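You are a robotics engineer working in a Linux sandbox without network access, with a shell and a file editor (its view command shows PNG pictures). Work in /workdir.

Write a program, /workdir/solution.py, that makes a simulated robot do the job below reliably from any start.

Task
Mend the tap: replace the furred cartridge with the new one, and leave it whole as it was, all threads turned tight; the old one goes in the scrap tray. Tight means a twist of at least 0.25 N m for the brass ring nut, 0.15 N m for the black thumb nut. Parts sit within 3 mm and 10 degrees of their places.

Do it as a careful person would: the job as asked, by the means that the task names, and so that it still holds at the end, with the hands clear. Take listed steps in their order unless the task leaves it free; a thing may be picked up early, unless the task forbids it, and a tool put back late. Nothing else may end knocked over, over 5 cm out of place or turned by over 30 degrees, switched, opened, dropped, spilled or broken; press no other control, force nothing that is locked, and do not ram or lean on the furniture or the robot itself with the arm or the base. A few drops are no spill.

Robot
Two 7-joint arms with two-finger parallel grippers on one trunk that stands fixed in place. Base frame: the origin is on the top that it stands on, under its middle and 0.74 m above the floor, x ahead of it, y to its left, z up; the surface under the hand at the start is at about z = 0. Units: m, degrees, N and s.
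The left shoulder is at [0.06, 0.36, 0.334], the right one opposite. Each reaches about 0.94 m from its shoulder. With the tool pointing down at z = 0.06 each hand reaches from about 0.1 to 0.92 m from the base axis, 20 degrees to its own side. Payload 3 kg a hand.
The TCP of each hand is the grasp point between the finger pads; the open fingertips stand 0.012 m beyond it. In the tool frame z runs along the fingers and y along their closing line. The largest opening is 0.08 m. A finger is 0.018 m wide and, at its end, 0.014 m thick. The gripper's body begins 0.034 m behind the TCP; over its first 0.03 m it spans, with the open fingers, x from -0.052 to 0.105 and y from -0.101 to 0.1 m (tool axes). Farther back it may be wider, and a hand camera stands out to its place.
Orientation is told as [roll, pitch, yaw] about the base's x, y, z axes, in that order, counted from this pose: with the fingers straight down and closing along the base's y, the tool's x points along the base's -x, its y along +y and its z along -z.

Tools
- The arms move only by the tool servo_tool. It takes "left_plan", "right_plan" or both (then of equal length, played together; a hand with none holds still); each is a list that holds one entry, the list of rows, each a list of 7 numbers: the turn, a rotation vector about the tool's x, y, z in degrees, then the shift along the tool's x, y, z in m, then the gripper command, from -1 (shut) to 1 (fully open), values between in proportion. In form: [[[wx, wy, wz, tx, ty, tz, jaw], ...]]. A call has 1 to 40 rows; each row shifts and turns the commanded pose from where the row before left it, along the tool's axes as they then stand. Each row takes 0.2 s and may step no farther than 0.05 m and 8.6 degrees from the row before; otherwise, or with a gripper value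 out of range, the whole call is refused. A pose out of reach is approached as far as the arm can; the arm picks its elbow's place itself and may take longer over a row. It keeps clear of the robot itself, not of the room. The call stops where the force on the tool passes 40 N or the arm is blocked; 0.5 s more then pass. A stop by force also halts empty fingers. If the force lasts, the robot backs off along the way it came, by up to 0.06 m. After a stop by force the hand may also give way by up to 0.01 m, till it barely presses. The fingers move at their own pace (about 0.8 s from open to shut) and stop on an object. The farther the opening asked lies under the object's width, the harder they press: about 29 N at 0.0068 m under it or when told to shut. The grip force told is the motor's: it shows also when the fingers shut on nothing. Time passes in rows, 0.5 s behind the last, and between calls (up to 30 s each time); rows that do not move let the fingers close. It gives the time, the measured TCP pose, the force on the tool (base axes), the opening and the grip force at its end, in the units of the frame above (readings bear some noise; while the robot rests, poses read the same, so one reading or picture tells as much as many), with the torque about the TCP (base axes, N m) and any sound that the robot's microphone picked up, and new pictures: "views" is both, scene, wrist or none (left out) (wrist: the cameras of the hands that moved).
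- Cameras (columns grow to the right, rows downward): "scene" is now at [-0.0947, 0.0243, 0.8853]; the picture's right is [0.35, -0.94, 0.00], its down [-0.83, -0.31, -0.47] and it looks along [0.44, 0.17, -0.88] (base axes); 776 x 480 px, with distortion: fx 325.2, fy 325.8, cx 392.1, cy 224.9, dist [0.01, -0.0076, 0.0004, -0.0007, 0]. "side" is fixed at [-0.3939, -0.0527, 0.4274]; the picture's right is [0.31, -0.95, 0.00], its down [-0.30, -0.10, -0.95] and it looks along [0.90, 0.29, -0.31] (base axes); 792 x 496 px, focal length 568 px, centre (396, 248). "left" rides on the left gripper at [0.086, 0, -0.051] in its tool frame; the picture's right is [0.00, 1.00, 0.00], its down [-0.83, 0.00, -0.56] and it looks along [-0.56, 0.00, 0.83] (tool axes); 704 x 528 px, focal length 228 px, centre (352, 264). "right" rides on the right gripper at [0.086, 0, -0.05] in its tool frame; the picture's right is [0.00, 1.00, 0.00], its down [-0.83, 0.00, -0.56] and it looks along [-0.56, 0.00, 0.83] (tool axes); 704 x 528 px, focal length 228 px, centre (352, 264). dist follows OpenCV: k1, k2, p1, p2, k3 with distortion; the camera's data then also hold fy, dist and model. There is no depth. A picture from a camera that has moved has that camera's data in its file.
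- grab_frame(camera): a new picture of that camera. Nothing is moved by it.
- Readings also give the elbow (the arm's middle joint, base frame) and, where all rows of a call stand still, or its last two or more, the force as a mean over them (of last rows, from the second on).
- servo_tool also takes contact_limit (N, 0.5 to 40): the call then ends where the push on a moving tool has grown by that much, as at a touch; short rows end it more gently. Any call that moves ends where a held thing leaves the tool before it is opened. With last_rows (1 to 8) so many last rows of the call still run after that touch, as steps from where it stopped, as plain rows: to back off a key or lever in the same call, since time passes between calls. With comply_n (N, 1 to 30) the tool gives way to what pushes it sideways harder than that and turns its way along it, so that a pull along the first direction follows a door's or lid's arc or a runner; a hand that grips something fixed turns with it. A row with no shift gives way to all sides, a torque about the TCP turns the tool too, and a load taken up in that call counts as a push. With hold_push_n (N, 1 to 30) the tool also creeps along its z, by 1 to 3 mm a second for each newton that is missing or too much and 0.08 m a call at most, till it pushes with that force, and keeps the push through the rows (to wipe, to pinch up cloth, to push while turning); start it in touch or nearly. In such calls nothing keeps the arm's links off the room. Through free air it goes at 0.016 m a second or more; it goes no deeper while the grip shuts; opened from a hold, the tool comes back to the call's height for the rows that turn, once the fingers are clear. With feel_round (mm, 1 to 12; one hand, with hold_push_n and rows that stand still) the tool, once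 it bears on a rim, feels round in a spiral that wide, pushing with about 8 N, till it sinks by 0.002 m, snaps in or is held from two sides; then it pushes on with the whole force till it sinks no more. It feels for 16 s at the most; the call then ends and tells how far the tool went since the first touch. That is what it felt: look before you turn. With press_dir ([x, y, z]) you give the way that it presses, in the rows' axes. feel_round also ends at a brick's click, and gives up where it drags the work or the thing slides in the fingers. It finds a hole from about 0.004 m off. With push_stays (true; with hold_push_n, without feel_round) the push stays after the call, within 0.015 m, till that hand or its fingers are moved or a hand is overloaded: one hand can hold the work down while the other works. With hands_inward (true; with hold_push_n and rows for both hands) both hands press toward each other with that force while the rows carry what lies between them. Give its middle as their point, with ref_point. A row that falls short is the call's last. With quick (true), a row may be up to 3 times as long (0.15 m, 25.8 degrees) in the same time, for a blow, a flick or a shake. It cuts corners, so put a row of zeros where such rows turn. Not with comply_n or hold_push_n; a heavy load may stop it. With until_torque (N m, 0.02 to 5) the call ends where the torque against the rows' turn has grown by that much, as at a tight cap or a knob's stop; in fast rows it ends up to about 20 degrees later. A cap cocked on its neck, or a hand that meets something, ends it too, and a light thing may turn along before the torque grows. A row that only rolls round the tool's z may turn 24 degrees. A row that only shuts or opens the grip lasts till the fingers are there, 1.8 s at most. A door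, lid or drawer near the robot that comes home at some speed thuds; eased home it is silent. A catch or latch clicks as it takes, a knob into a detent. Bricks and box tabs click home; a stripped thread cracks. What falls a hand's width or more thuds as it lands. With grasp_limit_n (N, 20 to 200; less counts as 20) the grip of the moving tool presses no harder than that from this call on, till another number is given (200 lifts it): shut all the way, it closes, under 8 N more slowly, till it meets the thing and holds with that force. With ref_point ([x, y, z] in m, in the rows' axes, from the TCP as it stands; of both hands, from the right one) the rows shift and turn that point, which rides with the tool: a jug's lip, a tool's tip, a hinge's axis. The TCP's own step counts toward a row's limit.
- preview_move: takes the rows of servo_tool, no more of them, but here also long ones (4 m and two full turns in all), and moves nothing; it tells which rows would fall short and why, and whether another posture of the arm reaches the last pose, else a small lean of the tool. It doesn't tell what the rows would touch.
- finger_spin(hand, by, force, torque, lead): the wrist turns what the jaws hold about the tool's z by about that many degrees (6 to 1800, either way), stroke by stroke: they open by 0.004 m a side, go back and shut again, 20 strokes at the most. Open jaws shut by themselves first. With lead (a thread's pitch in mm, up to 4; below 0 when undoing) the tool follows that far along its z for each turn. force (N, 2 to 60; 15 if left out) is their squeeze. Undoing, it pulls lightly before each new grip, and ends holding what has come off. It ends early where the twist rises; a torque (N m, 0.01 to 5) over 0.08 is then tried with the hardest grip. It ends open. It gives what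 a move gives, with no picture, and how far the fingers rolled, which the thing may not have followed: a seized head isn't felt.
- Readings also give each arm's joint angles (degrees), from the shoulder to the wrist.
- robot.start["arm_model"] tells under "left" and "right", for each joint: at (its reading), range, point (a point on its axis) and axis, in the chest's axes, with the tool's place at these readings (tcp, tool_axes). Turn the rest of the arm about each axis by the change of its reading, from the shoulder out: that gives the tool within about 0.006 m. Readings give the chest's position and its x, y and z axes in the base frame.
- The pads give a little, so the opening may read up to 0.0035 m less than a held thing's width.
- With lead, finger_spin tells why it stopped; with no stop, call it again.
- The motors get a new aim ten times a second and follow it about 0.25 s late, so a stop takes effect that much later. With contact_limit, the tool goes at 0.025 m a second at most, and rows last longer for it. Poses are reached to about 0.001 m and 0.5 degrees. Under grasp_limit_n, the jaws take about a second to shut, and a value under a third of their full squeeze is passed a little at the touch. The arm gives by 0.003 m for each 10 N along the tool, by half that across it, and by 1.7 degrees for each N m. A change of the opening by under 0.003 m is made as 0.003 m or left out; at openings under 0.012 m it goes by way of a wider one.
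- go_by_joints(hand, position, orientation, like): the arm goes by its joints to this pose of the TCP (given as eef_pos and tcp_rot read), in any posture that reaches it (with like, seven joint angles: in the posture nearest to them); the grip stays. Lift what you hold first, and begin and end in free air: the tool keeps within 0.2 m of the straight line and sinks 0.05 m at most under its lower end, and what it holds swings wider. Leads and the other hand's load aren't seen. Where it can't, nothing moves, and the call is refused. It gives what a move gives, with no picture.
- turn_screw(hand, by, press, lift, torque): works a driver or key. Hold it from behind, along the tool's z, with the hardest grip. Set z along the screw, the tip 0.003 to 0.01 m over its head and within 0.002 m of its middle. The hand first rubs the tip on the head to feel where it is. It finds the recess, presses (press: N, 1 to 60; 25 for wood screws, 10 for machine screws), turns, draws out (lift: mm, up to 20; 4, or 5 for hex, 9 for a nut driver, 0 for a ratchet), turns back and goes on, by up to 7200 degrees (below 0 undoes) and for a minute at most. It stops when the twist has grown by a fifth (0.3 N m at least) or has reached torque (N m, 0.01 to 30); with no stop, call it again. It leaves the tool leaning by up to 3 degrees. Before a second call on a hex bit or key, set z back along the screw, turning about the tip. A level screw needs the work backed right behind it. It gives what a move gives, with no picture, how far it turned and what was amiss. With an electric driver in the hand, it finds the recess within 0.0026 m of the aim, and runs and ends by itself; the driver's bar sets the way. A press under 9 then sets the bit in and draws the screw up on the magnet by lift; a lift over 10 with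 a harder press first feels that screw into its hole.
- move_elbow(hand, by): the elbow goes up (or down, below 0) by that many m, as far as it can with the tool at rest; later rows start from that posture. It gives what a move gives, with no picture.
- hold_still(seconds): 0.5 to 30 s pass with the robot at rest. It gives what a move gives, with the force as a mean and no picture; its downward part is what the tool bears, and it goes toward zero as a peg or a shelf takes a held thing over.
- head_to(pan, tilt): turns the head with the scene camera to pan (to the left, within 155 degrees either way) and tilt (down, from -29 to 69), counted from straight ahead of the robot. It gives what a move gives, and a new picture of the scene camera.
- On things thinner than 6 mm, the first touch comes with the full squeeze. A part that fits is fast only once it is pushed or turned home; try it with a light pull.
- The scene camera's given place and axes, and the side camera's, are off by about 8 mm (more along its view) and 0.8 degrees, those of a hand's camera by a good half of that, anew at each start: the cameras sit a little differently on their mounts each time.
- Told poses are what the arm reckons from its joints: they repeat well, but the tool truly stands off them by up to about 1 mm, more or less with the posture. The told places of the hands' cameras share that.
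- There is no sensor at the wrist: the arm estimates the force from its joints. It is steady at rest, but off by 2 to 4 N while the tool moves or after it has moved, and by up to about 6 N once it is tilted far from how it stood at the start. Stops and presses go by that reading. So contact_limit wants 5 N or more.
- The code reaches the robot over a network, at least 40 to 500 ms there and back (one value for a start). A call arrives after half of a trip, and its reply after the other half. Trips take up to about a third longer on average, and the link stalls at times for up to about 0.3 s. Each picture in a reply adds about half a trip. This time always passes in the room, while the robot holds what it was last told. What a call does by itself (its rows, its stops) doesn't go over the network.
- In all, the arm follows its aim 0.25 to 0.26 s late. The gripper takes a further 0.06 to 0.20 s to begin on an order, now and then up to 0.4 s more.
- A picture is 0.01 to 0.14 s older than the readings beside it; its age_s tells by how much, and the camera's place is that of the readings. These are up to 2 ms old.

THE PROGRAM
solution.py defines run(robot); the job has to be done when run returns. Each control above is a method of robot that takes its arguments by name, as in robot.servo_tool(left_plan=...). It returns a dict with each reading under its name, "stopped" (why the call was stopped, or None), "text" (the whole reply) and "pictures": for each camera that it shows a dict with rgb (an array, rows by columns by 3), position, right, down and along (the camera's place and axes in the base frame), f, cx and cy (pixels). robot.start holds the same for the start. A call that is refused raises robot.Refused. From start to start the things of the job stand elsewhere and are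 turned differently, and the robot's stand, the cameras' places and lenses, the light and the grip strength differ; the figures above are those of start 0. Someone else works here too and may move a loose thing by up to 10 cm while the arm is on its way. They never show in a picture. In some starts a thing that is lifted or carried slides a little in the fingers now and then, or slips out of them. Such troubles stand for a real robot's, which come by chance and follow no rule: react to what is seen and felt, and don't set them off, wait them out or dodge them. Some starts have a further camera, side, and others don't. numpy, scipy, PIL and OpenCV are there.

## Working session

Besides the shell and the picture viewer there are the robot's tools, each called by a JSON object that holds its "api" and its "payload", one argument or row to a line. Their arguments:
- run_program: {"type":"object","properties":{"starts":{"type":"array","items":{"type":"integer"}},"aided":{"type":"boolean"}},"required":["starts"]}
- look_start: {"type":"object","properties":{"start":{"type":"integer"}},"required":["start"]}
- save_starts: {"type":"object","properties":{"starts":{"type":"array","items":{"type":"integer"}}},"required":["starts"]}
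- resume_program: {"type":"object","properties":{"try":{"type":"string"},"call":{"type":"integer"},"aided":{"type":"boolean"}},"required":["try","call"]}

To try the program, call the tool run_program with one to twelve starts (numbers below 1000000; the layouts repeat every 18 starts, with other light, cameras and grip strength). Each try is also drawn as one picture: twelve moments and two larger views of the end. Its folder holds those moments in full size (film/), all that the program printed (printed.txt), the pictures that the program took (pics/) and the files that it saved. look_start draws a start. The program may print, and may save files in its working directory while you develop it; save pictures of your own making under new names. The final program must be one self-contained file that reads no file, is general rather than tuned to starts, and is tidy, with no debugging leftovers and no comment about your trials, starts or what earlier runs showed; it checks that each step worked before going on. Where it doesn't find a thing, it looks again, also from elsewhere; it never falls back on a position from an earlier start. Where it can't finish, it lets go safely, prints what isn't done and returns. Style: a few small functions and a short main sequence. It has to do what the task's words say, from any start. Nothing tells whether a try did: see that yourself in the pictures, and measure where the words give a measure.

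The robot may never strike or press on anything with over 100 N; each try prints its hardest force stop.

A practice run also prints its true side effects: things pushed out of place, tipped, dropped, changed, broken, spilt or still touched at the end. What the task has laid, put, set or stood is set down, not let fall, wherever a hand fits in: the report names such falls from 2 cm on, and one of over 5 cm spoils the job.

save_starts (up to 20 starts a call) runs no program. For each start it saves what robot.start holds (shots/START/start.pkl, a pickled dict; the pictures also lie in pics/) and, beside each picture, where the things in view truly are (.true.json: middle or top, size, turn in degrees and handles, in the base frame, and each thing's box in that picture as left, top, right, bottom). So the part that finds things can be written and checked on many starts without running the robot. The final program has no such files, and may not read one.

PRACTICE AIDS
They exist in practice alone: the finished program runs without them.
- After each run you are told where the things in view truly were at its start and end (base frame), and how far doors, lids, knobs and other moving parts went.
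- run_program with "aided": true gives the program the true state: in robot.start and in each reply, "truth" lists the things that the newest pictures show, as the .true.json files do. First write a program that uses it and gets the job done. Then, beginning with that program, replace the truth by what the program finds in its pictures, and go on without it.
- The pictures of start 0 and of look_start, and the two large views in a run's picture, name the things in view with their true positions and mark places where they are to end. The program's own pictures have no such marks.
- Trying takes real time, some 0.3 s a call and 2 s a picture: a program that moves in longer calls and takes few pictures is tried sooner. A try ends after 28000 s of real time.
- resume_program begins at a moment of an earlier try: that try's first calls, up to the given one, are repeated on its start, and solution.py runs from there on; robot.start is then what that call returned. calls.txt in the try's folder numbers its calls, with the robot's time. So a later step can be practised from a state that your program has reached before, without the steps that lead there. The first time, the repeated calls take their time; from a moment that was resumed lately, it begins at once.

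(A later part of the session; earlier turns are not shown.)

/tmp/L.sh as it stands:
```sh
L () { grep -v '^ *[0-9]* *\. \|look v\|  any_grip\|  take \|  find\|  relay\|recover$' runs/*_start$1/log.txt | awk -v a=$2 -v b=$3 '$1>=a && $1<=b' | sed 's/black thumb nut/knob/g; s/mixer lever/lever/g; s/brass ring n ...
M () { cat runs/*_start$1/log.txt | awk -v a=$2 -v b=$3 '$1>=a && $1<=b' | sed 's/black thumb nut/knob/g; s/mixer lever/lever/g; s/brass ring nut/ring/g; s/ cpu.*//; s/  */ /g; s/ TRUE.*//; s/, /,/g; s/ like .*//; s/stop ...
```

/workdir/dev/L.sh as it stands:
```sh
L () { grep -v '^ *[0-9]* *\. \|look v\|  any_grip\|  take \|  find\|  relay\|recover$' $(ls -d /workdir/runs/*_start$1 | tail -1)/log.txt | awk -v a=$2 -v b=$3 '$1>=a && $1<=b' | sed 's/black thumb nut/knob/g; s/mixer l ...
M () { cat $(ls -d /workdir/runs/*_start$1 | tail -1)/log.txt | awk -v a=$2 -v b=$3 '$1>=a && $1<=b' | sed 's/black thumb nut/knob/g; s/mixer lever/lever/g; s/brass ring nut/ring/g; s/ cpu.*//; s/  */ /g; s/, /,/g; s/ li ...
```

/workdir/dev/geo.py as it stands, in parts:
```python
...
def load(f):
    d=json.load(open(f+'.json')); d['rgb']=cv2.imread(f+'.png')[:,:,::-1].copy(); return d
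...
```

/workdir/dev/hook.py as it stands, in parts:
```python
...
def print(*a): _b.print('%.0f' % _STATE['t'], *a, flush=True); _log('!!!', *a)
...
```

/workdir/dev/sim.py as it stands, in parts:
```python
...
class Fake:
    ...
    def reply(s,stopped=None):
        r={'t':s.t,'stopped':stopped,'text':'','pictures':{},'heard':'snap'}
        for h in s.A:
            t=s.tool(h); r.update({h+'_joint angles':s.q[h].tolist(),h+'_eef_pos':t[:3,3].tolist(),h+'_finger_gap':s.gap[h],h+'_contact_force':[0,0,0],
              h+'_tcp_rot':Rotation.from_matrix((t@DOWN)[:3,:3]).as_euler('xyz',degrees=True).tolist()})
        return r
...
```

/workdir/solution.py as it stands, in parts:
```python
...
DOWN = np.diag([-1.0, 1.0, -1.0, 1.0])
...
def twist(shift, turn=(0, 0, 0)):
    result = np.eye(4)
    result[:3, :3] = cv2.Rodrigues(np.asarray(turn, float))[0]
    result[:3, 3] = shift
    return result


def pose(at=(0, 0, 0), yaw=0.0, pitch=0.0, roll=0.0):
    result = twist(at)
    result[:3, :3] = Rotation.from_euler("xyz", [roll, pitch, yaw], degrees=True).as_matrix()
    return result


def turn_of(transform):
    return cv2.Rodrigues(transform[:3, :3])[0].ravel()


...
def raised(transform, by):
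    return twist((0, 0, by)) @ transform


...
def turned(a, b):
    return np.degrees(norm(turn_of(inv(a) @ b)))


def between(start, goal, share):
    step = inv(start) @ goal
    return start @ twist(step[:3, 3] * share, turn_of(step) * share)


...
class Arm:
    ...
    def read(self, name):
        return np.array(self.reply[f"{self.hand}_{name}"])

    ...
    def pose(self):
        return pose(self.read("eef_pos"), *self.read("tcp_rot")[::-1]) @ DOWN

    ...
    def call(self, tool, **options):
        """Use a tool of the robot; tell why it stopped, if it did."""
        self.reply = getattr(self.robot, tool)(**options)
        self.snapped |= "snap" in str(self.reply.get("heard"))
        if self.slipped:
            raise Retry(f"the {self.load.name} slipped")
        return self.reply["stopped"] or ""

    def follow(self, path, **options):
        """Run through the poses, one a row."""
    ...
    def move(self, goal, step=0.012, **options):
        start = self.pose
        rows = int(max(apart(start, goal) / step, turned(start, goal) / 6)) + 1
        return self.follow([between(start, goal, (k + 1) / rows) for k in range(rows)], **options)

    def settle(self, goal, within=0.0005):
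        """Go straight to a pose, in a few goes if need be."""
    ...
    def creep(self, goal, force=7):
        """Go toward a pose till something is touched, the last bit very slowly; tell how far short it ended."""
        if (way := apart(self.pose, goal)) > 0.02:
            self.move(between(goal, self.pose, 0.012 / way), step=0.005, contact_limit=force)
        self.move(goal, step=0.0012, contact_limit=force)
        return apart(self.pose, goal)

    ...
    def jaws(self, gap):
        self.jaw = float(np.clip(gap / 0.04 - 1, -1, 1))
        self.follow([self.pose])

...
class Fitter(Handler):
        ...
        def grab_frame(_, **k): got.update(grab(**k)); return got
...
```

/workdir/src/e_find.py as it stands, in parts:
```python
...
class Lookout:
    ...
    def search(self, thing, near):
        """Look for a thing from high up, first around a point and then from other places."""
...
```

```bash
cd /workdir && source dev/L.sh; grep -n "passed its limit" runs/029_start139/log.txt | cut -c1-220; M 139 955 1060 190 | sed 's/ q \[[^]]*\]//' | grep -v "joints"
```

```text
356:  699    . r creep (318.6 -191.5 124.9 y-45 t0) gap 48.6 F [0.8, -1.6, -1.1] q [34, -14, -1, 173, -1, 21, -101]  stopped in row 11 (right hand): the force on the tool passed its limit at 132 N (the readi 
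 957 look v057
 957 = confirm lever@(398.0 -506.9 0.1 y-110 t0) share 0.73 TRUE [0.388,-0.535,0.011] z[0.0,0.021] y-109.0 t0
 961 . r creep (397.6 -506.4 25.7 y-109 t0) gap 60.1 F [0.9,-1.4,2.1] 
 964 . r creep (399.3 -506.5 13.4 y-110 t0) gap 60.1 F [-1.0,-1.5,1.6] 
 965 . r rows (397.8 -507.2 14.4 y-110 t0) gap 60.1 F [-0.5,-1.4,1.2] 
 967 . r rows (397.8 -507.1 14.3 y-110 t0) gap 37.4 F [-0.6,-1.1,1.2] 
 970 . r rows (397.6 -506.4 104.7 y-110 t0) gap 37.4 F [0.2,-1.2,-0.7] 
 973 look v058
 973 = grasp [-1.8 -0.1 0.9] tilt 4.5 turn 4.6 share 0.50 (318.0 -191.3 186.0 y-45 t0) TRUE [0.339,-0.211,0.194] z[0.18,0.208] y-44.0 t4
 973 !!! Trying again: the lever turned in the fingers.
 973 recover
 975 . r rows (317.7 -191.2 234.5 y-45 t0) gap 37.4 F [0.3,-0.7,-0.8] 
 975 put
 978 look v059
 978 = bare True [389,-535,0]
 982 . r creep (387.2 -504.6 23.5 y-90 t5) gap 37.4 F [0.1,-1.2,1.8] 
 985 . r creep (389.0 -505.7 14.7 y-90 t5) gap 37.4 F [-1.7,-1.1,6.5] 
 986 . r rows (388.9 -505.7 14.7 y-90 t5) gap 59.4 F [0.1,-0.9,1.7] 
 990 . r rows (388.5 -497.1 106.2 y-90 t5) gap 59.4 F [0.3,-1.5,0.7] 
 990 look v060
 990 = confirm lever@(388.7 -505.4 0.1 y-88 t0) share 0.75 TRUE [0.39,-0.535,0.011] z[0.0,0.021] y-88.0 t0
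 990 inspect lever@(388.7 -505.4 0.1 y-88 t0) [389,-505,0]
 993 look v061
 997 look v062
 1001 look v063
 1001 = recognise lever (388.7 -504.9 0.1 y-88 t0) share 0.71 TRUE [0.39,-0.535,0.011] z[0.0,0.021] y-88.0 t0
 1001 fit_on lever@(388.7 -504.9 0.1 y-88 t0)
 1001 take lever@(388.7 -504.9 0.1 y-88 t0)
 1013 . r rows (388.6 -505.9 119.9 y76 t0) gap 59.4 F [1.2,-0.3,0.7] 
 1014 look v064
 1014 = confirm lever@(388.6 -504.4 0.1 y-88 t0) share 0.68 TRUE [0.39,-0.535,0.011] z[0.0,0.021] y-88.0 t0
 1019 . r creep (388.6 -504.7 26.0 y92 t0) gap 59.4 F [-0.3,-2.2,2.4] 
 1021 . r creep (388.7 -504.6 13.6 y92 t0) gap 59.4 F [0.0,-1.8,-0.1] 
 1022 . r rows (388.8 -505.1 14.5 y92 t0) gap 59.4 F [-0.2,-1.8,-0.3] 
 1023 . r rows (388.8 -503.9 13.4 y92 t1) gap 59.4 F [-0.1,-1.2,0.8] 
 1024 . r rows (388.6 -504.8 14.3 y92 t0) gap 59.4 F [0.7,-1.9,0.0] 
 1026 . r rows (388.4 -504.8 14.2 y92 t0) gap 37.4 F [0.1,-1.8,0.2] 
 1029 . r rows (388.8 -504.3 104.4 y92 t0) gap 37.4 F [1.7,-1.9,-2.6] 
 1031 look v065
 1031 = grasp [-1.6 -0.1 1.7] tilt 2.5 turn 2.5 share 0.56 (317.6 -191.5 185.3 y-45 t0) TRUE [0.339,-0.213,0.193] z[0.18,0.207] y-45.0 t4
 1031 insert (318.1 -191.0 143.0 y135 t180)
 1034 . r creep (318.5 -190.5 158.7 y135 t0) gap 37.4 F [0.4,-1.7,-0.3] STOP10 changed by as much as was asked; the 
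 1038 . r creep (318.7 -190.7 145.5 y135 t0) gap 37.4 F [-0.3,-1.7,0.1] STOP14 changed by as much as was asked; the 
 1042 . r feel (318.2 -190.8 143.9 y134 t1) gap 37.4 F [0.4,-1.2,0.4] stopped in row 4 (right hand): it sank and bears again,or is held from two sides; the com 
 1044 . r creep (318.3 -190.9 143.9 y135 t0) gap 37.4 F [-0.3,-1.2,1.2] STOP4 changed by as much as was asked; the 
 1046 . r creep (318.4 -190.8 143.9 y135 t0) gap 37.4 F [-0.6,-1.4,1.4] STOP7 changed by as much as was asked; the 
 1047 . r rows (318.4 -190.8 143.8 y135 t0) gap 59.5 F [-0.2,-1.2,0.9] 
 1050 . r rows (317.7 -191.1 200.0 y135 t0) gap 59.5 F [0.5,-1.0,0.0] 
 1050 look v066
 1050 = confirm lever@(318.1 -191.0 128.3 y-45 t0) share 0.68 TRUE [0.34,-0.212,0.138] z[0.125,0.151] y-45.0 t3
 1050 fit_on knob@(188.5 -14.3 0.1 y126 t0)
 1050 take knob@(188.5 -14.3 0.1 y126 t0)
 1051 . r rows (317.6 -191.3 200.9 y135 t0) gap 46.6 F [0.4,-0.9,-0.4] 
 1053 look v067
 1053 = confirm knob@(188.0 -14.3 0.1 y126 t0) share 0.63 TRUE [0.188,-0.014,0.009] z[0.0,0.017] y111.0 t0
 1058 . r creep (188.8 -14.1 26.7 y-162 t0) gap 46.6 F [0.6,-0.8,1.7] 
```

```bash
cd /workdir && source dev/L.sh; M 139 670 800 190 | sed 's/ q \[[^]]*\]//' | grep -v "joints\| rows"; echo; for d in runs/02[789]*; do awk -v d=$(basename $d) '/fit_on brass/{f=1} f&&/= grasp/{gr=$0} f&&/insert \(/{g=1; s=""} g&&/ \. /{s=s" | "$0} g&&/tighten/{print d, gr, s; g=0;f=0}' $d/log.txt | sed 's/ q \[[^]]*\]//g; s/  */ /g; s/, /,/g; s/stopped in row \([0-9]*\) ([a-z ]*): the force on the tool/STOP\1/g; s/changed by as much as was asked; the//g; s/ turn.*t0) *\(TRUE[^|]*\)\? | \([0-9]* . . [cr][a-z]* [^|]*|\)/ /; s/_start/_/; s/ gap [0-9.]*//g' | cut -c1-200; done
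```

```text
 675 look v047
 675 = confirm ring@(468.4 -595.6 0.1 y-144 t0) share 0.70 TRUE [0.469,-0.595,0.009] z[0.0,0.017] y13.0 t0
 680 . r creep (468.4 -596.0 30.3 y-108 t0) gap 69.5 F [0.3,-1.1,3.1] 
 683 . r creep (468.4 -595.7 20.0 y-108 t0) gap 69.5 F [-0.8,-1.6,3.3] 
 693 look v048
 693 = grasp [-1.7 0.2 -0.1] tilt 1.7 turn 1.7 share 0.53 (317.7 -191.0 180.7 y-81 t0) TRUE [0.317,-0.19,0.19] z[0.181,0.199] y76.0 t0
 693 insert (318.1 -191.0 121.0 y-45 t180)
 696 . r creep (318.2 -191.4 135.3 y-45 t0) gap 48.6 F [0.1,-0.9,0.5] 
 699 . r creep (318.6 -191.5 124.9 y-45 t0) gap 48.6 F [0.8,-1.6,-1.1] STOP11 passed its limit at 132 N (the readi 
 699 tighten ring@(318.1 -191.0 107.0 y-45 t0)
 719 . r spin (318.4 -191.1 123.3 y134 t0) gap 73.8 F [0.4,-2.3,0.8] ['fingers rolled: 360.0']
 748 . r spin (318.6 -190.9 124.4 y163 t0) gap 73.2 F [-0.1,-0.2,1.7] ['fingers rolled: 360.0']
 788 . r spin (318.8 -190.7 123.9 y-149 t1) gap 73.4 F [-0.2,-1.6,1.1] the twist at the wrist rose to the torque asked for ['fingers rolled: 336.0']

027_140 632 = grasp [-1.5 0.1 1.2] tilt 1.3  639 . l creep (374.7 247.5 125.9 y135 t0) F [2.2,1.9,0.2] STOP9  c 
027_141 661 = grasp [-1.1 -0.1 2. ] tilt 0.9  667 . r creep (317.8 -191.1 126.7 y-117 t0) F [1.4,0.4,1.9] STOP9  
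027_142 616 = grasp [-0.3 0. -0.1] tilt 1.4  622 . l creep (339.3 212.4 126.3 y45 t0) F [-1.0,-1.0,-0.1] STOP10  
027_143 560 = grasp [-0.9 -0. -0.1] tilt 1.4  566 . l creep (339.7 211.8 125.3 y135 t0) F [0.0,1.4,1.4] STOP10  
027_144 598 = grasp [ 0.5 0.2 -0.3] tilt 0.9  604 . l creep (375.1 247.9 124.9 y-152 t0) F [0.0,0.6,-3.2] STOP10  
027_145 531 = grasp [-0. -0. 0.1] tilt 1.1  537 . l creep (374.4 247.2 125.4 y45 t0) F [-0.5,-1.7,3.6] STOP10  
027_146 553 = grasp [-0.5 0. 0.6] tilt 1.0  560 . l creep (375.0 247.4 124.8 y135 t0) F [0.3,0.9,-1.5] STOP10  
027_147 611 = grasp [ 0.6 -0.2 -1.6] tilt 0.7  617 . r creep (317.6 -192.1 125.5 y-9 t0) F [-0.9,-1.4,-2.5] STOP11  
028_148 568 = grasp [-0.4 0. 0.3] tilt 1.3  575 . l creep (375.2 247.3 125.7 y-154 t0) F [-0.5,0.7,-0.1] STOP10  
028_149 626 = grasp [-0.3 -0.1 0.8] tilt 0.8  633 . l creep (374.9 247.0 126.2 y-152 t0) F [-0.3,0.8,1.3] STOP10  
028_150 565 = grasp [-1.4 0.1 1.8] tilt 0.7  571 . r creep (318.2 -191.3 126.0 y-135 t0) F [-0.1,-1.2,2.3] STOP9  
028_151 656 = grasp [-0.4 -0.1 1.2] tilt 0.6  663 . l creep (375.2 247.1 126.6 y46 t0) F [-1.2,0.0,1.4] STOP11  
028_152 675 = grasp [-1. -0. -0.] tilt 0.6  682 . r creep (320.3 -191.1 131.1 y-45 t0) F [1.1,1.0,0.6] STOP6  | 684 . r feel (319.7 -191.6 125.1 y-45 t0) F [0.3,-0.5,1.3] stopped in row 4 (right hand)
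028_153 844 = grasp [-1.1 -0.2 0.6] tilt 1.2  852 . l creep (375.2 247.9 125.7 y45 t0) F [-1.2,-0.4,-1.9] STOP9  c 
028_154 728 = grasp [-1. -0.1 0.9] tilt 0.9  735 . r creep (318.0 -190.5 125.6 y-135 t0) F [-0.5,-0.1,1.4] STOP10  
028_155 528 = grasp [ 0.3 -0.1 0. ] tilt 0.2  534 . l creep (374.6 247.4 125.5 y45 t0) F [-0.5,-0.4,0.2] STOP11  
028_156 741 = grasp [-1.2 -0. 1.2] tilt 1.0  748 . l creep (375.6 247.3 125.9 y-152 t0) F [1.1,0.4,0.3] STOP10  
028_157 639 = grasp [ 0.2 0.1 -1.3] tilt 0.3  646 . r creep (318.4 -191.0 125.1 y-45 t0) F [1.6,-3.0,0.4] STOP11  
029_137 582 = grasp [-0.4 0.1 0.7] tilt 1.3  588 . l creep (375.0 247.4 126.4 y45 t0) F [-0.9,1.6,-0.6] STOP9  c 
029_139 693 = grasp [-1.7 0.2 -0.1] tilt 1.7  699 . r creep (318.6 -191.5 124.9 y-45 t0) F [0.8,-1.6,-1.1] STOP11 passed its limit at 132 N (the readi 
```

```bash
cd /workdir && source dev/L.sh; M 139 655 700 190 | sed 's/ q \[[^]]*\]//' | grep -v "joints"; grep -n " 69[0-9]\.[0-9] s\| 70[0-9]\.[0-9] s" runs/029_start139/calls.txt | cut -c1-420; python3 -c "
import json
for n in (46,48,49):
    print([(t['name'],t['centre'],t['foot_top_z'],t['yaw'],t.get('tilt')) for t in json.load(open('runs/029_start139/v%03d.json'%n))['truth'] if t['name'] in('cartridge','brass ring nut')])"
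```

```text
 655 . r creep (318.5 -190.9 163.6 y-45 t0) gap 8.5 F [-0.7,-0.9,0.5] STOP5 changed by as much as was asked; the 
 660 . r feel (318.2 -190.8 141.3 y-46 t0) gap 8.5 F [0.5,-2.9,1.7] stopped in row 4 (right hand): it sank and bears again,or is held from two sides; the com 
 662 . r creep (318.4 -190.8 141.2 y-45 t0) gap 8.5 F [0.6,-2.1,1.2] STOP3 changed by as much as was asked; the 
 665 . r creep (318.4 -190.8 141.2 y-45 t0) gap 8.5 F [0.1,-2.0,1.5] STOP12 changed by as much as was asked; the 
 666 . r rows (318.4 -190.8 141.1 y-45 t0) gap 30.5 F [0.7,-2.2,0.8] 
 668 . r rows (317.6 -190.9 200.4 y-45 t0) gap 30.5 F [-0.5,-0.6,0.4] 
 668 look v046
 668 = confirm new cartridge@(318.1 -191.0 77.8 y-45 t0) share 0.56 TRUE [0.317,-0.192,0.118] z[0.078,0.157] y-45.0 t0
 668 fit_on ring@(468.4 -595.4 0.1 y-144 t0)
 668 take ring@(468.4 -595.4 0.1 y-144 t0)
 671 . r rows (317.8 -190.9 200.3 y-45 t0) gap 69.5 F [-0.4,-0.6,0.3] 
 675 look v047
 675 = confirm ring@(468.4 -595.6 0.1 y-144 t0) share 0.70 TRUE [0.469,-0.595,0.009] z[0.0,0.017] y13.0 t0
 680 . r creep (468.4 -596.0 30.3 y-108 t0) gap 69.5 F [0.3,-1.1,3.1] 
 683 . r creep (468.4 -595.7 20.0 y-108 t0) gap 69.5 F [-0.8,-1.6,3.3] 
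 684 . r rows (468.1 -595.7 18.7 y-108 t0) gap 69.5 F [-0.9,-1.0,2.5] 
 686 . r rows (468.0 -595.5 18.5 y-108 t0) gap 48.6 F [-0.8,-1.2,2.4] 
 689 . r rows (467.8 -594.8 108.3 y-108 t0) gap 48.6 F [0.2,-0.6,-0.5] 
 693 look v048
 693 = grasp [-1.7 0.2 -0.1] tilt 1.7 turn 1.7 share 0.53 (317.7 -191.0 180.7 y-81 t0) TRUE [0.317,-0.19,0.19] z[0.181,0.199] y76.0 t0
 693 insert (318.1 -191.0 121.0 y-45 t180)
 696 . r creep (318.2 -191.4 135.3 y-45 t0) gap 48.6 F [0.1,-0.9,0.5] 
 699 . r creep (318.6 -191.5 124.9 y-45 t0) gap 48.6 F [0.8,-1.6,-1.1] STOP11 passed its limit at 132 N (the readi 
 699 tighten ring@(318.1 -191.0 107.0 y-45 t0)
281:281 690.9 s go_by_joints
282:282 692.7 s go_by_joints
283:283 693.0 s grab_frame
284:284 696.5 s servo_tool
285:285 699.3 s servo_tool
[('cartridge', [0.317, -0.192, 0.118], [0.078, 0.157], -45.0, 0)]
[('cartridge', [0.317, -0.192, 0.118], [0.078, 0.157], -45.0, 0), ('brass ring nut', [0.317, -0.19, 0.19], [0.181, 0.199], 76.0, 0)]
[('cartridge', [0.317, -0.192, 0.118], [0.078, 0.157], -45.0, 0), ('brass ring nut', [0.318, -0.191, 0.111], [0.102, 0.119], 78.0, 0)]
```

```bash
cd /workdir && wc -l runs/023_start137/solution.py && tail -32 runs/023_start137/solution.py | cut -c1-220; ls dev; grep -c . runs/*/log.txt >/dev/null; grep -H "passed its limit" runs/0[01]*/log.txt runs/020*/log.txt | sed 's/ q \[[^]]*\]//; s/  */ /g; s/stopped in row//; s/the force on the tool//; s/runs.//; s/.log.txt//' | cut -c1-160 | head -20
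```

```text
634 runs/023_start137/solution.py
        if apart(self.pose, goal) < 0.015 and turned(self.pose, goal) < 16:
            return self.settle(goal, 0.0015)
        if (way := self.route(goal, points)) is None:
            raise Retry("there is no free way for the hand")
        if (rise := self.forward(way[0])[0][2, 3] - self.pose[2, 3]) > 0.005:
            self.move(raised(self.pose, rise))
        for joints in stages([self.read("joint angles")] + way[1:], 60, 360)[1:]:
            self.swing(joints)
        self.settle(goal, 0.0015)


def run(robot):
    hand = "left"
    class A(Arm):
        def __init__(self):
            self.robot, self.hand, self.reply, self.load, self.jaw = robot, hand, robot.start, None, 0.8
    arm = A()
    axis = (0.3748, 0.2472)
    def ring():
        g = robot.grab_frame(camera=hand)
        t = [t for t in g.get("truth", []) if "ring" in t["name"]]
        return t and (t[0]["yaw"], t[0]["foot_top_z"])
    yaw0 = heading(arm.pose[:3, 1]) - 90
    print(ring())
    for k, torque in enumerate((0.1, 0.1, 0.15, 0.2, 0.25, 0.25, 0.3, 0.3, 0.35, 0.35, 0.35, 0.4, 0.4, 0.4, 0.45, 0.45)):
        arm.jaws(0.06)
        arm.settle(pose((*axis, 0.1255), heading(arm.pose[:3, 1]) - 90) @ DOWN)
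        t = arm.reply["t"]
        stopped = arm.call("finger_spin", hand=hand, by=360 if k < 2 else 180, lead=1.5, force=20, torque=torque)
        text = [l for l in arm.reply["text"].split("\n") if l.startswith(("heard", "fingers"))]
        print(torque, "%.0f s" % (arm.reply["t"] - t), "z %.1f" % (1000 * arm.pose[2, 3]), stopped, text, ring(), flush=True)
        if k == 1: print(arm.reply["text"], list(arm.reply))
L.sh
bench.py
collect.py
covertest.py
drop.py
droptest.py
e1.py
e10.py
e11.py
e2.py
e3.py
e4.py
e5.py
e6.py
e7.py
e8.py
e9.py
fake.py
flip.py
geo.py
hook.py
hough.py
hough2.py
lib.py
m1.py
m2.py
mc.py
ov.py
plan.py
probe.py
reach.py
ring1.py
ring2.py
show.py
sim.py
spots.py
sub.py
torquetest.py
v.py
017_start12: 614 . r joints (393.6 -169.0 372.3 y-142 t43) gap 77.0 F [-0.6, -0.8, -1.8] like [9, -8, 0, 131, 31, 99, -22] stopped (right hand):  passed its lim
017_start12: 614 !!! flip failed the right hand was stopped (stopped (right hand):  passed its limit at 92 N (the readings are from after the stop); the command
018_start103: 6 . l joints (424.9 63.8 582.8 y148 t1) gap 79.9 F [1.2, 2.0, 0.3] like [39, -19, 0, 96, 0, 103, 0] stopped (left hand):  passed its limit at 84 N
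018_start103: 6 !!! Trying again: the left hand was stopped (stopped (left hand):  passed its limit at 84 N (the readings are from after the stop); the commande
020_start11: 262 . l creep (406.3 465.8 29.1 y180 t0) gap 0.0 F [0.0, -0.8, 0.6]  19 (left hand):  passed its limit at 40 N (the reading 
020_start3: 240 . r creep (210.3 -29.5 29.6 y180 t0) gap 0.0 F [-0.6, 0.5, 1.2]  19 (right hand):  passed its limit at 40 N (the readin 
020_start8: 407 . r creep (389.4 -548.3 15.1 y-126 t25) gap 23.2 F [-2.1, -0.2, 0.4]  23 (right hand):  passed its limit at 40 N (the readin 
```

```bash
cd /workdir && cat > dev/ringtest.py <<'E'


def run(robot):
    hand = "right"
    class A(Arm):
        def __init__(self):
            self.robot, self.hand, self.reply, self.load, self.jaw, self.snapped = robot, hand, robot.start, None, -1.0, False
    arm = A()
    def ring():
        t = [t for t in robot.grab_frame(camera=hand).get("truth", []) if "ring" in t["name"]]
        return t and (t[0]["centre"], t[0]["foot_top_z"], t[0]["yaw"], t[0].get("tilt"))
    def say(*a):
        s = arm.reply["stopped"] or ""
        print(*a, (1000 * arm.pose[:3, 3]).round(1), "%.1f" % (1000 * arm.gap), arm.read("contact_force"), s[15:18], s.partition("tool ")[2][:26], arm.reply.get("heard") or "", flush=True)
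    goal = pose((0.3181, -0.191, 0.123), -45 + 180) @ DOWN
    if turned(goal, arm.pose) > 90: goal = pose((0.3181, -0.191, 0.123), -45) @ DOWN
    say("start")
    arm.creep(goal); say("same"); print(ring())
    up = arm.move(raised(arm.pose, 0.012), step=0.0012, contact_limit=8); say("lift"); print(ring())
    for dx, dy in [(0, 0), (1, 0), (-1, 0), (0, 1), (0, -1), (1, -1), (-1, 1), (2, 0), (0, 2)]:
        if up:
            arm.call("finger_spin", hand=hand, by=-60, lead=-1.5, force=20, torque=1.0); say(" undo"); arm.jaw = -1; arm.jaws(0)
            if arm.move(raised(arm.pose, 0.012), step=0.0012, contact_limit=8): say("stuck"); return
        g = twist((dx / 1000, dy / 1000, 0)) @ goal
        arm.settle(raised(g, 0.012)); arm.creep(g); say("down", dx, dy)
        up = arm.move(raised(arm.pose, 0.012), step=0.0012, contact_limit=8); say(" lift")
E
cat src/[a-d]_*.py dev/ringtest.py > solution.py
```

```text
(no output)
```

{"api": "resume_program", "payload": {
  "try": "029_start139",
  "call": 284,
  "aided": true
}}

```text
start 139: the program ran to its end; ended at 763 s after 30 calls; force stops 1, the hardest at 132 N; side effects: mixer nut is still touched; picture: runs/030_start139/film.png
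truly, at the start (base frame, m): cartridge middle [0.084, -0.163, 0.04], turned 69.0 degrees; mixer lever middle [0.34, -0.212, 0.139], turned -45.0 degrees; chrome cover middle [0.318, -0.191, 0.112], turned -45.0 degrees; black thumb nut middle [0.318, -0.191, 0.158], turned -45.0 degrees; mixer scrap top [0.495, -0.382, 0.004], turned -45.0 degrees; leaflet middle [0.566, -0.01, 0.133], turned -61.0 degrees; scrap tray middle [0.495, -0.382, 0.015], turned -45.0 degrees
truly, at the end (base frame, m): cartridge middle [0.317, -0.192, 0.118], turned -45.0 degrees; mixer lever middle [0.388, -0.535, 0.011], turned -109.0 degrees; brass ring nut middle [0.318, -0.191, 0.115], turned 78.0 degrees; chrome cover middle [0.269, -0.055, 0.014], turned -18.0 degrees; black thumb nut middle [0.188, -0.014, 0.009], turned 111.0 degrees; mixer scrap top [0.495, -0.382, 0.004], turned -45.0 degrees; scrap tray middle [0.495, -0.382, 0.015], turned -45.0 degrees; leaflet middle [0.566, -0.01, 0.133], turned -61.0 degrees
start [ 318.  -191.4  135.4] 48.6 [ 0.1 -0.9  0.5]   
same [ 318.6 -191.3  125.1] 48.6 [ 0.8 -1.6 -1.1] 11  passed its limit at 132 N  
([0.318, -0.191, 0.115], [0.106, 0.124], 76.0, 0)
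lift [ 318.5 -191.4  137. ] 48.6 [ 0.  -1.5 -1. ]   
([0.318, -0.191, 0.127], [0.118, 0.136], 76.0, 0)
down 0 0 [ 318.5 -191.2  124.7] 48.6 [ 0.4 -3.7  0.5] 11  changed by as much as was  
 lift [ 318.4 -191.2  124.9] 48.6 [-0.6 -2.   0.5] 3 ( changed by as much as was  
 undo [ 318.  -191.1  125.6] 73.7 [-0.1 -0.6  1. ]   
down 1 0 [ 318.5 -191.3  125.4] 48.7 [-0.5 -0.6  0.8] 11  changed by as much as was  
 lift [ 318.9 -191.1  125.6] 48.7 [-1.6 -1.1  0.2] 4 ( changed by as much as was  
 undo [ 318.4 -191.   126.1] 73.8 [-0.3 -2.2  0. ]   
down -1 0 [ 318.1 -190.8  126.7] 48.6 [-0.8 -2.2  1.4] 10  changed by as much as was  
 lift [ 318.1 -190.8  126.7] 48.6 [-1.1 -2.4  2. ] 2 ( changed by as much as was  
 undo [ 317.9 -191.2  126.6] 73.6 [ 0.6 -1.7  1.5]   
stuck [ 317.9 -191.3  126.6] 48.5 [-0.6 -1.3  1.6] 4 ( changed by as much as was
```

```bash
cd /workdir && sed -n '1,17p' dev/ringtest.py > dev/ringhead.py && cat dev/ringhead.py | tail -3 && cat > /tmp/t.py <<'E'
    start = arm.pose
    arm.follow([between(start, goal, min(k + 1, 10) / 11) for k in range(12)], contact_limit=7); say("short"); print(arm.reply["stopped"]); print(ring())
    up = arm.move(raised(arm.pose, 0.012), step=0.0012, contact_limit=8); say("lift")
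E
cat src/[a-d]_*.py dev/ringhead.py /tmp/t.py > solution.py
```

```text
    goal = pose((0.3181, -0.191, 0.123), -45 + 180) @ DOWN
    if turned(goal, arm.pose) > 90: goal = pose((0.3181, -0.191, 0.123), -45) @ DOWN
    say("start")
```

{"api": "resume_program", "payload": {
  "try": "029_start139",
  "call": 284,
  "aided": true
}}

```text
start 139: the program ran to its end; ended at 703 s after 3 calls; force stops 0; side effects: mixer nut is still touched; picture: runs/031_start139/film.png
truly, at the start (base frame, m): cartridge middle [0.084, -0.163, 0.04], turned 69.0 degrees; mixer lever middle [0.34, -0.212, 0.139], turned -45.0 degrees; chrome cover middle [0.318, -0.191, 0.112], turned -45.0 degrees; black thumb nut middle [0.318, -0.191, 0.158], turned -45.0 degrees; mixer scrap top [0.495, -0.382, 0.004], turned -45.0 degrees; leaflet middle [0.566, -0.01, 0.133], turned -61.0 degrees; scrap tray middle [0.495, -0.382, 0.015], turned -45.0 degrees
truly, at the end (base frame, m): cartridge middle [0.317, -0.192, 0.118], turned -45.0 degrees; mixer lever middle [0.388, -0.535, 0.011], turned -109.0 degrees; brass ring nut middle [0.318, -0.191, 0.128], turned 76.0 degrees; chrome cover middle [0.269, -0.055, 0.014], turned -18.0 degrees; black thumb nut middle [0.188, -0.014, 0.009], turned 111.0 degrees; furred cartridge middle [0.496, -0.381, 0.044], turned -72.0 degrees; scrap tray middle [0.495, -0.382, 0.015], turned -45.0 degrees; leaflet middle [0.566, -0.01, 0.133], turned -61.0 degrees
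start [ 318.  -191.4  135.4] 48.6 [ 0.1 -0.9  0.5]   
short [ 318.6 -191.3  125. ] 48.7 [ 0.  -1.5 -0.5] 11  changed by as much as was  
stopped in row 11 (right hand): the force on the tool changed by as much as was asked; the commanded pose now lies on the row's line, as far along as the tool got
([0.318, -0.191, 0.115], [0.106, 0.124], 76.0, 0)
lift [ 318.5 -191.4  137.6] 48.7 [ 0.  -2.1 -1. ]
```

```bash
cd /workdir && cat > /tmp/t.py <<'E'
    start = arm.pose
    arm.follow([between(start, goal, min(k + 1, 7) / 11) for k in range(8)], contact_limit=7); say("short")
    for k in range(22):
        s = arm.call("servo_tool", views="none", right_plan=[[[0, 0, 0, 0, 0, 0.0004, -1]]]); say(k, arm.read("ft_torque"))
        if s: print(s); break
    print(ring())
    up = arm.move(raised(arm.pose, 0.016), step=0.0012, contact_limit=25); say("lift")
E
cat src/[a-d]_*.py dev/ringhead.py /tmp/t.py > solution.py
```

```text
(no output)
```

{"api": "resume_program", "payload": {
  "try": "029_start139",
  "call": 284,
  "aided": true
}}

```text
start 139: the program ran to its end; ended at 724 s after 25 calls; force stops 0; side effects: mixer nut is still touched; picture: runs/032_start139/film.png
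truly, at the start (base frame, m): cartridge middle [0.084, -0.163, 0.04], turned 69.0 degrees; mixer lever middle [0.34, -0.212, 0.139], turned -45.0 degrees; chrome cover middle [0.318, -0.191, 0.112], turned -45.0 degrees; black thumb nut middle [0.318, -0.191, 0.158], turned -45.0 degrees; mixer scrap top [0.495, -0.382, 0.004], turned -45.0 degrees; leaflet middle [0.566, -0.01, 0.133], turned -61.0 degrees; scrap tray middle [0.495, -0.382, 0.015], turned -45.0 degrees
truly, at the end (base frame, m): cartridge middle [0.317, -0.192, 0.118], turned -45.0 degrees; mixer lever middle [0.388, -0.535, 0.011], turned -109.0 degrees; brass ring nut middle [0.317, -0.191, 0.125], turned 76.0 degrees; chrome cover middle [0.269, -0.055, 0.014], turned -18.0 degrees; black thumb nut middle [0.188, -0.014, 0.009], turned 111.0 degrees; furred cartridge middle [0.496, -0.381, 0.044], turned -72.0 degrees; scrap tray middle [0.495, -0.382, 0.015], turned -45.0 degrees; leaflet middle [0.566, -0.01, 0.133], turned -61.0 degrees
start [ 318.  -191.4  135.4] 48.6 [ 0.1 -0.9  0.5]   
short [ 318.1 -191.3  127.7] 48.6 [-0.6 -1.5  1.8]   
0 [-0.02 -0.02  0.15] [ 318.2 -191.3  127.5] 48.6 [-0.6 -1.5  2.1]   
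1 [-0.04 -0.02  0.15] [ 318.2 -191.3  127.5] 48.6 [-0.3 -1.3  2. ]   
2 [-0.06 -0.11  0.  ] [ 318.4 -191.4  126. ] 48.6 [-0.3 -1.3  1.4]   
3 [-0.07 -0.12  0.  ] [ 318.4 -191.4  126. ] 48.6 [-0.3 -1.1  1.4]   
4 [-0.05 -0.12  0.  ] [ 318.4 -191.4  126. ] 48.6 [-0.4 -1.3  1.5]   
5 [-0.05 -0.07  0.02] [ 318.7 -191.6  124.9] 48.6 [ 3.7 -3.2 -0.2]   
6 [-0.06 -0.09  0.03] [ 318.7 -191.6  124.9] 48.6 [ 2.1 -3.6  1.2]   
7 [-0.05 -0.1   0.04] [ 318.7 -191.6  124.9] 48.6 [ 2.2 -3.5  1.2]   
8 [-0.07 -0.08  0.04] [ 318.7 -191.6  124.9] 48.6 [ 1.2 -4.2  4.3]   
9 [-0.07 -0.06  0.03] [ 318.7 -191.6  124.9] 48.6 [ 1.4 -4.3  4.2]   
10 [-0.08 -0.05  0.04] [ 318.7 -191.6  124.8] 48.6 [ 0.3 -5.   7.6]   
11 [-0.09 -0.05  0.03] [ 318.7 -191.6  124.8] 48.6 [ 0.3 -4.7  7.2]   
12 [-0.08 -0.06  0.03] [ 318.7 -191.6  124.8] 48.6 [ 0.3 -4.8  7.3]   
13 [-0.09 -0.04  0.04] [ 318.7 -191.6  124.8] 48.6 [-0.6 -5.5 10.2]   
14 [-0.07 -0.03  0.03] [ 318.7 -191.6  124.8] 48.6 [-0.4 -5.6 10.2]   
15 [-0.08 -0.02  0.02] [ 318.7 -191.6  124.8] 48.6 [-1.6 -6.2 13.6]   
16 [-0.09 -0.01  0.03] [ 318.7 -191.6  124.8] 48.6 [-1.5 -6.  13.4]   
17 [-0.09 -0.02  0.03] [ 318.7 -191.6  124.8] 48.6 [-1.4 -6.  13.3]   
18 [-0.1   0.01  0.03] [ 318.7 -191.6  124.8] 48.6 [-2.4 -6.7 16.4]   
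19 [-0.11  0.    0.03] [ 318.7 -191.6  124.8] 48.6 [-2.4 -6.5 16.4]   
20 [-0.09  0.    0.03] [ 318.7 -191.6  124.8] 48.6 [-2.4 -6.6 16.5]   
21 [-0.2   0.11  0.05] [ 318.6 -191.6  124.7] 48.6 [-2.9 -6.9 19.3]   
([0.318, -0.191, 0.115], [0.106, 0.123], 76.0, 0)
lift [ 317.7 -191.6  134.3] 48.6 [-0.2 -0.8 -0.2]
```

```bash
cd /workdir && cat > /tmp/t.py <<'E'
    rng = np.random.default_rng(0); out = open("rows.txt", "w"); n = 0
    for k in range(110):
        d = rng.uniform(-1.6, 1.6, 2); step = (0.0012, 0.0012, 0.005)[k % 3]
        g = goal @ twist((*d / 1000, 0))
        try: arm.settle(raised(g, 0.012), 0.001)
        except Retry as e: print(e); break
        s = arm.move(g, step=step, contact_limit=7); at = (1000 * (inv(goal) @ arm.pose)[:3, 3]).round(1); tl = np.degrees(turn_of(inv(goal) @ arm.pose)).round(1)
        f = (goal[:3, :3].T @ arm.read("contact_force")).round(1); h = arm.reply.get("heard")
        held = arm.move(raised(arm.pose, 0.005), step=0.0012, contact_limit=7)
        if held: s2 = arm.move(raised(arm.pose, 0.012), step=0.002)
        else: s2 = ""
        print(k, step, d.round(1), at, tl, f, "%.1f" % (1000 * arm.gap), s.partition("tool ")[2][:26], "ENG" if held else "free", s2.partition("tool ")[2][:26], h or "", file=out, flush=True)
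        if arm.gap < 0.04 or not s or at[2] < -5:
            print("regrip", k, file=out); arm.creep(goal); arm.jaws(0.06); arm.settle(raised(goal, 0.0025)); arm.jaws(0); arm.move(raised(arm.pose, 0.014), step=0.002)
E
cat src/[a-d]_*.py dev/ringhead.py /tmp/t.py > solution.py
```

```text
(no output)
```

{"api": "resume_program", "payload": {
  "try": "029_start139",
  "call": 284,
  "aided": true
}}

```text
start 139: the program ran to its end; ended at 824 s after 80 calls; force stops 0; side effects: mixer cartridge is still touched; picture: runs/033_start139/film.png
truly, at the start (base frame, m): cartridge middle [0.084, -0.163, 0.04], turned 69.0 degrees; mixer lever middle [0.34, -0.212, 0.139], turned -45.0 degrees; chrome cover middle [0.318, -0.191, 0.112], turned -45.0 degrees; black thumb nut middle [0.318, -0.191, 0.158], turned -45.0 degrees; mixer scrap top [0.495, -0.382, 0.004], turned -45.0 degrees; leaflet middle [0.566, -0.01, 0.133], turned -61.0 degrees; scrap tray middle [0.495, -0.382, 0.015], turned -45.0 degrees
truly, at the end (base frame, m): cartridge middle [0.317, -0.192, 0.118], turned -45.0 degrees; mixer lever middle [0.388, -0.535, 0.011], turned -109.0 degrees; brass ring nut middle [0.318, -0.191, 0.115], turned 68.0 degrees; chrome cover middle [0.269, -0.055, 0.014], turned -18.0 degrees; black thumb nut middle [0.188, -0.014, 0.009], turned 111.0 degrees; furred cartridge middle [0.496, -0.381, 0.044], turned -72.0 degrees; scrap tray middle [0.495, -0.382, 0.015], turned -45.0 degrees; leaflet middle [0.566, -0.01, 0.133], turned -61.0 degrees
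start [ 318.  -191.4  135.4] 48.6 [ 0.1 -0.9  0.5]   
the right hand was stopped (stopped in row 1 (right hand): the held thing left the tool; the commanded pose is now the measured one)
```

```bash
cd /workdir && sed 's/changed by as much as was/touch/; s/  */ /g' runs/033_start139/rows.txt
```

```text
0 0.0012 [ 0.4 -0.7] [ 0.8 -0.1 -2. ] [0. 0. 0.1] [ 1.8 4.2 -0.8] 48.6 touch ENG 
1 0.0012 [-1.5 -1.5] [-0.9 -1.5 -8.8] [ 0. 0. -0.4] [ 1.3 0.3 -2. ] 48.6 touch free 
regrip 1
2 0.005 [1. 1.3] [ 1.2 0.6 -8.7] [0. 0. 0.1] [ 1.1 -0. -0.1] 48.7 touch free 
regrip 2
3 0.0012 [0.3 0.7] [ 0. -0.1 -3.3] [0.1 0. 0.1] [ 0.6 1.1 -3.2] 48.6 touch ENG 
4 0.0012 [0.1 1.4] [ 0.5 -0.4 -3.9] [0.1 0. 0.1] [ 0.8 2.5 -2.2] 48.5 touch ENG 
5 0.005 [ 1. -1.6] [ 1. -1.1 -9.9] [0. 0. 0.1] [0.9 0.1 0.8] 48.5 touch free 
regrip 5
6 0.0012 [ 1.1 -1.5] [ 1.3 -1.7 -9.6] [0. 0. 0.2] [ 2.6 1.8 -0.7] 48.5 touch free 
regrip 6
7 0.0012 [ 0.7 -1. ] [ 1.1 -0.9 -8.2] [0. 0. 0.2] [ 0.5 0.9 -2. ] 48.5 touch free 
regrip 7
8 0.005 [1.2 0.1] [ 0.6 -0.1 -2.9] [0. 0. 0.1] [ 1. 2. -1.7] 48.2 touch ENG 
9 0.0012 [-0.6 -0.2] [-0.1 -0.2 -7.3] [0. 0. 0.1] [-0.4 2.3 -2.7] 48.1 touch free 
regrip 9
10 0.0012 [-1.5 -1.2] [-1.2 -1.3 -3.9] [0. 0. 0.1] [ 2.3 0.8 -2.3] 48.2 touch free 
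11 0.005 [0.5 0.5] [ 0.1 0. -0.5] [0. 0. 0.1] [ 0. 1.7 -1.8] 48.2 free 
regrip 11
```

```bash
cd /workdir && cat > /tmp/t.py <<'E'
    rng = np.random.default_rng(0); out = open("rows.txt", "w"); n = 0
    for k in range(120):
        d = rng.uniform(-0.8, 0.8, 2); step = (0.0012, 0.0012, 0.005)[k % 3]
        g = goal @ twist((*d / 1000, 0))
        try: arm.settle(raised(g, 0.012), 0.001)
        except Retry as e: print(e); break
        s = arm.move(g, step=step, contact_limit=7); at = (1000 * (inv(goal) @ arm.pose)[:3, 3]).round(1)
        f = (goal[:3, :3].T @ arm.read("contact_force")).round(0); h = arm.reply.get("heard")
        held = arm.move(raised(arm.pose, 0.005), step=0.0012, contact_limit=7); s2 = ""
        if held:
            if abs(at[2] + 2.5) > 0.9: arm.jaws(0.06); arm.settle(raised(goal, 0.002) @ twist((rng.uniform(-0.001, 0.001), 0, 0)), 0.001); arm.jaws(0)
            s2 = arm.move(raised(arm.pose, 0.012), step=0.002)
        print(k, step, at, f, s.partition("tool ")[2][:26], "ENG" if held else "free", s2.partition("tool ")[2][:26], h or "", file=out, flush=True)
        if arm.gap < 0.04: arm.jaws(0.06); arm.settle(raised(goal, 0.002), 0.001); arm.jaws(0); arm.move(raised(arm.pose, 0.014), step=0.002)
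E
cat src/[a-d]_*.py dev/ringhead.py /tmp/t.py > solution.py
```

```text
(no output)
```

{"api": "resume_program", "payload": {
  "try": "029_start139",
  "call": 284
}}

```text
start 139: the program ran to its end; ended at 1407 s after 429 calls; force stops 4, the hardest at 150 N; side effects: mixer cartridge is still touched; picture: runs/034_start139/film.png
truly, at the start (base frame, m): cartridge middle [0.084, -0.163, 0.04], turned 69.0 degrees; mixer lever middle [0.34, -0.212, 0.139], turned -45.0 degrees; chrome cover middle [0.318, -0.191, 0.112], turned -45.0 degrees; black thumb nut middle [0.318, -0.191, 0.158], turned -45.0 degrees; mixer scrap top [0.495, -0.382, 0.004], turned -45.0 degrees; leaflet middle [0.566, -0.01, 0.133], turned -61.0 degrees; scrap tray middle [0.495, -0.382, 0.015], turned -45.0 degrees
truly, at the end (base frame, m): cartridge middle [0.318, -0.192, 0.118], turned -45.0 degrees; mixer lever middle [0.388, -0.535, 0.011], turned -109.0 degrees; brass ring nut middle [0.318, -0.191, 0.115], turned 67.0 degrees; chrome cover middle [0.269, -0.055, 0.014], turned -18.0 degrees; black thumb nut middle [0.188, -0.014, 0.009], turned 111.0 degrees; furred cartridge middle [0.496, -0.381, 0.044], turned -72.0 degrees; scrap tray middle [0.495, -0.382, 0.015], turned -45.0 degrees; leaflet middle [0.566, -0.01, 0.133], turned -61.0 degrees
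start [ 318.  -191.4  135.4] 48.6 [ 0.1 -0.9  0.5]   
the right hand was stopped (stopped in row 1 (right hand): the held thing left the tool; the commanded pose is now the measured one)
```

```bash
cd /workdir && sed 's/changed by as much as was/t/; s/  */ /g; s/0.0012/s/; s/0.005/F/; s/\. / /g; s/\.\]/]/' runs/034_start139/rows.txt > /tmp/r.txt; wc -l /tmp/r.txt; grep -c ENG /tmp/r.txt; grep -v "t ENG *$" /tmp/r.txt | paste - - | head -40
```

```text
107 /tmp/r.txt
85
1 s [-0.6 -0.1 -3.4] [ 2 1 -2] t free 	5 F [ 0.6 -0.9 -7.1] [ 1 1 -0] t free 
10 s [-0.1 -0.4 -8.6] [ 1 -0 0] t free 	12 s [ 0.8 -0.1 -9.5] [ 0 1 -0] t free 
14 F [-0.4 -0.6 -8.6] [ 1 2 -1] t free 	16 s [ 0.1 -0.6 -8.2] [ 1 1 -1] t free 
23 F [-0.1 -0.1 -1.8] [ 1 2 -2] passed its limit at 111 N ENG 	26 F [ 0.4 -0.6 -7.7] [2 1 0] t free 
31 s [ 0.7 -0.1 -7.6] [ 1 2 -2] t free 	36 s [ 0.6 -0 -7.3] [ 0 0 -1] t free 
41 F [ 0.8 -1 -8.1] [1 1 0] t free 	51 s [ 0.8 -0.7 -7.8] [ 1 1 -1] t free 
55 s [-0.1 -0.1 -1.5] [-1 -3 2] t free 	56 F [-0.5 0.2 -3.6] [ 4 -0 -0] t free 
61 s [-0.3 -0.7 -7.6] [ 1 1 -1] t free 	65 F [ 0.5 -0.8 -7.8] [1 0 0] t free 
66 s [-0.1 -0.1 -1.8] [-0 1 2] t free 	69 s [ 0.5 -0.1 -1.6] [ 1 -1 -0] passed its limit at 150 N ENG 
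70 s [ 0 -0.1 -1.7] [ 1 -0 2] passed its limit at 141 N ENG 	72 s [-0.1 -0.8 -7.7] [ 1 -1 0] t free 
75 s [ 0.3 -0.7 -7.6] [ 1 2 -2] t free 	76 s [ 0.4 -0.6 -7.5] [ 0 1 -1] t free 
78 s [-0.1 -0 -1.8] [ 2 -2 -0] passed its limit at 138 N ENG 	83 F [ 0.3 -0.8 -7.8] [-0 0 -0] t free 
85 s [ 0.1 0.1 -1.7] [-0 -3 2] t free 	88 s [-0.2 0.1 -3.7] [ 2 0 -1] t free 
```

```bash
cd /workdir && python3 - <<'E'
import re,numpy as np
R=[]
for l in open('/tmp/r.txt'):
    at=[float(x) for x in re.search(r'\[(.*?)\]',l).group(1).split()]; R.append((123-at[2],l.strip()))
print(np.histogram([r[0] for r in R],np.arange(123,128.1,.5))[0])
for z,l in sorted(R)[:26]: print('%.1f'%z,l)
E
```

```text
[ 0  0  2 70  2  4  7  6  0  0]
124.4 102 s [ 0.1 0 -1.4] [ 1 1 -1] t ENG
124.4 6 s [ 0 0 -1.4] [ 1 2 -1] t ENG
124.5 55 s [-0.1 -0.1 -1.5] [-1 -3 2] t free
124.5 62 F [-0.1 -0 -1.5] [ 2 -0 1] t ENG
124.5 7 s [-0.1 -0.1 -1.5] [ 3 -0 -2] t ENG
124.6 101 F [ 0 0 -1.6] [ 2 -0 -1] t ENG
124.6 24 s [-0.2 -0.1 -1.6] [ 3 -0 2] t ENG
124.6 25 s [-0.1 -0.1 -1.6] [ 1 1 -1] t ENG
124.6 28 s [-0.1 -0.1 -1.6] [-0 2 -2] t ENG
124.6 37 s [ 0 -0.3 -1.6] [ 1 1 -2] t ENG
124.6 39 s [ 0.1 -0.1 -1.6] [-2 2 -2] t ENG
124.6 4 s [ 0 0 -1.6] [-1 0 -2] t ENG
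124.6 42 s [ 0.2 -0.2 -1.6] [1 1 0] t ENG
124.6 49 s [ 0 0 -1.6] [ 2 1 -1] t ENG
124.6 67 s [-0.1 0.1 -1.6] [ 2 1 -3] t ENG
124.6 69 s [ 0.5 -0.1 -1.6] [ 1 -1 -0] passed its limit at 150 N ENG
124.6 74 F [-0.2 -0.1 -1.6] [ 1 0 -2] t ENG
124.6 77 F [-0.2 -0.2 -1.6] [ 2 -0 -3] t ENG
124.6 82 s [-0.1 -0.2 -1.6] [ 1 -2 2] t ENG
124.6 89 F [ 0.2 -0.2 -1.6] [ 1 2 -2] t ENG
124.6 93 s [ 0.1 -0.1 -1.6] [-1 2 -2] t ENG
124.6 94 s [ 0.1 -0.1 -1.6] [ 1 2 -2] t ENG
124.7 100 s [ 0.1 -0.1 -1.7] [ 2 1 -2] t ENG
124.7 3 s [-0.1 -0.4 -1.7] [ 2 0 -0] t ENG
124.7 30 s [-0.1 -0.2 -1.7] [-1 2 -2] t ENG
124.7 38 F [-0.2 0.1 -1.7] [ 1 2 -2] t ENG
```

```bash
cd /workdir && cat > /tmp/t.py <<'E'
    rng = np.random.default_rng(1); out = open("rows.txt", "w"); n = 0
    short = lambda s: s.partition("tool ")[2][:26]
    for k in range(100):
        d = rng.uniform(-0.5, 0.5, 2); h = rng.uniform(0.0035, 0.006)
        g = goal @ twist((*d / 1000, -h))
        try:
            arm.settle(raised(g, 0.008), 0.001)
            s = arm.move(g, step=0.0012, contact_limit=7); at = (1000 * (inv(goal) @ arm.pose)[:3, 3]).round(1)
            if s: print(k, at, "rim", short(s), file=out); arm.move(raised(arm.pose, 0.005), step=0.002); continue
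            arm.jaws(0.06); s1 = arm.reply["stopped"] or ""; r = ring() if k < 8 else ""
            arm.settle(raised(goal, 0.002) @ twist((*rng.uniform(-0.0005, 0.0005, 2), 0)), 0.001); arm.jaws(0); s1 += arm.reply["stopped"] or ""
            held = arm.move(raised(arm.pose, 0.005), step=0.0012, contact_limit=5); s2 = arm.move(raised(arm.pose, 0.012), step=0.002)
            print(k, at, short(s1), "ENG" if held else "free", short(s2), r, file=out, flush=True)
        except Retry as e: print(k, e, file=out)
        if arm.gap < 0.04: arm.jaws(0.06); arm.settle(raised(goal, 0.002), 0.001); arm.jaws(0); arm.move(raised(arm.pose, 0.014), step=0.002)
E
cat src/[a-d]_*.py dev/ringhead.py /tmp/t.py > solution.py; source dev/L.sh; M 139 1064 1080 | sed 's/ q \[[^]]*\]//' | cut -c1-120; grep " 10[67][0-9]\.[0-9] s" runs/029_start139/calls.txt
```

```text
444 1060.6 s servo_tool
445 1061.6 s servo_tool
446 1062.9 s servo_tool
447 1066.1 s servo_tool
448 1068.0 s go_by_joints
449 1068.3 s grab_frame
450 1070.2 s servo_tool
451 1072.9 s servo_toolcat: /workdir/runs/034_start139/log.txt: No such file or directory
```

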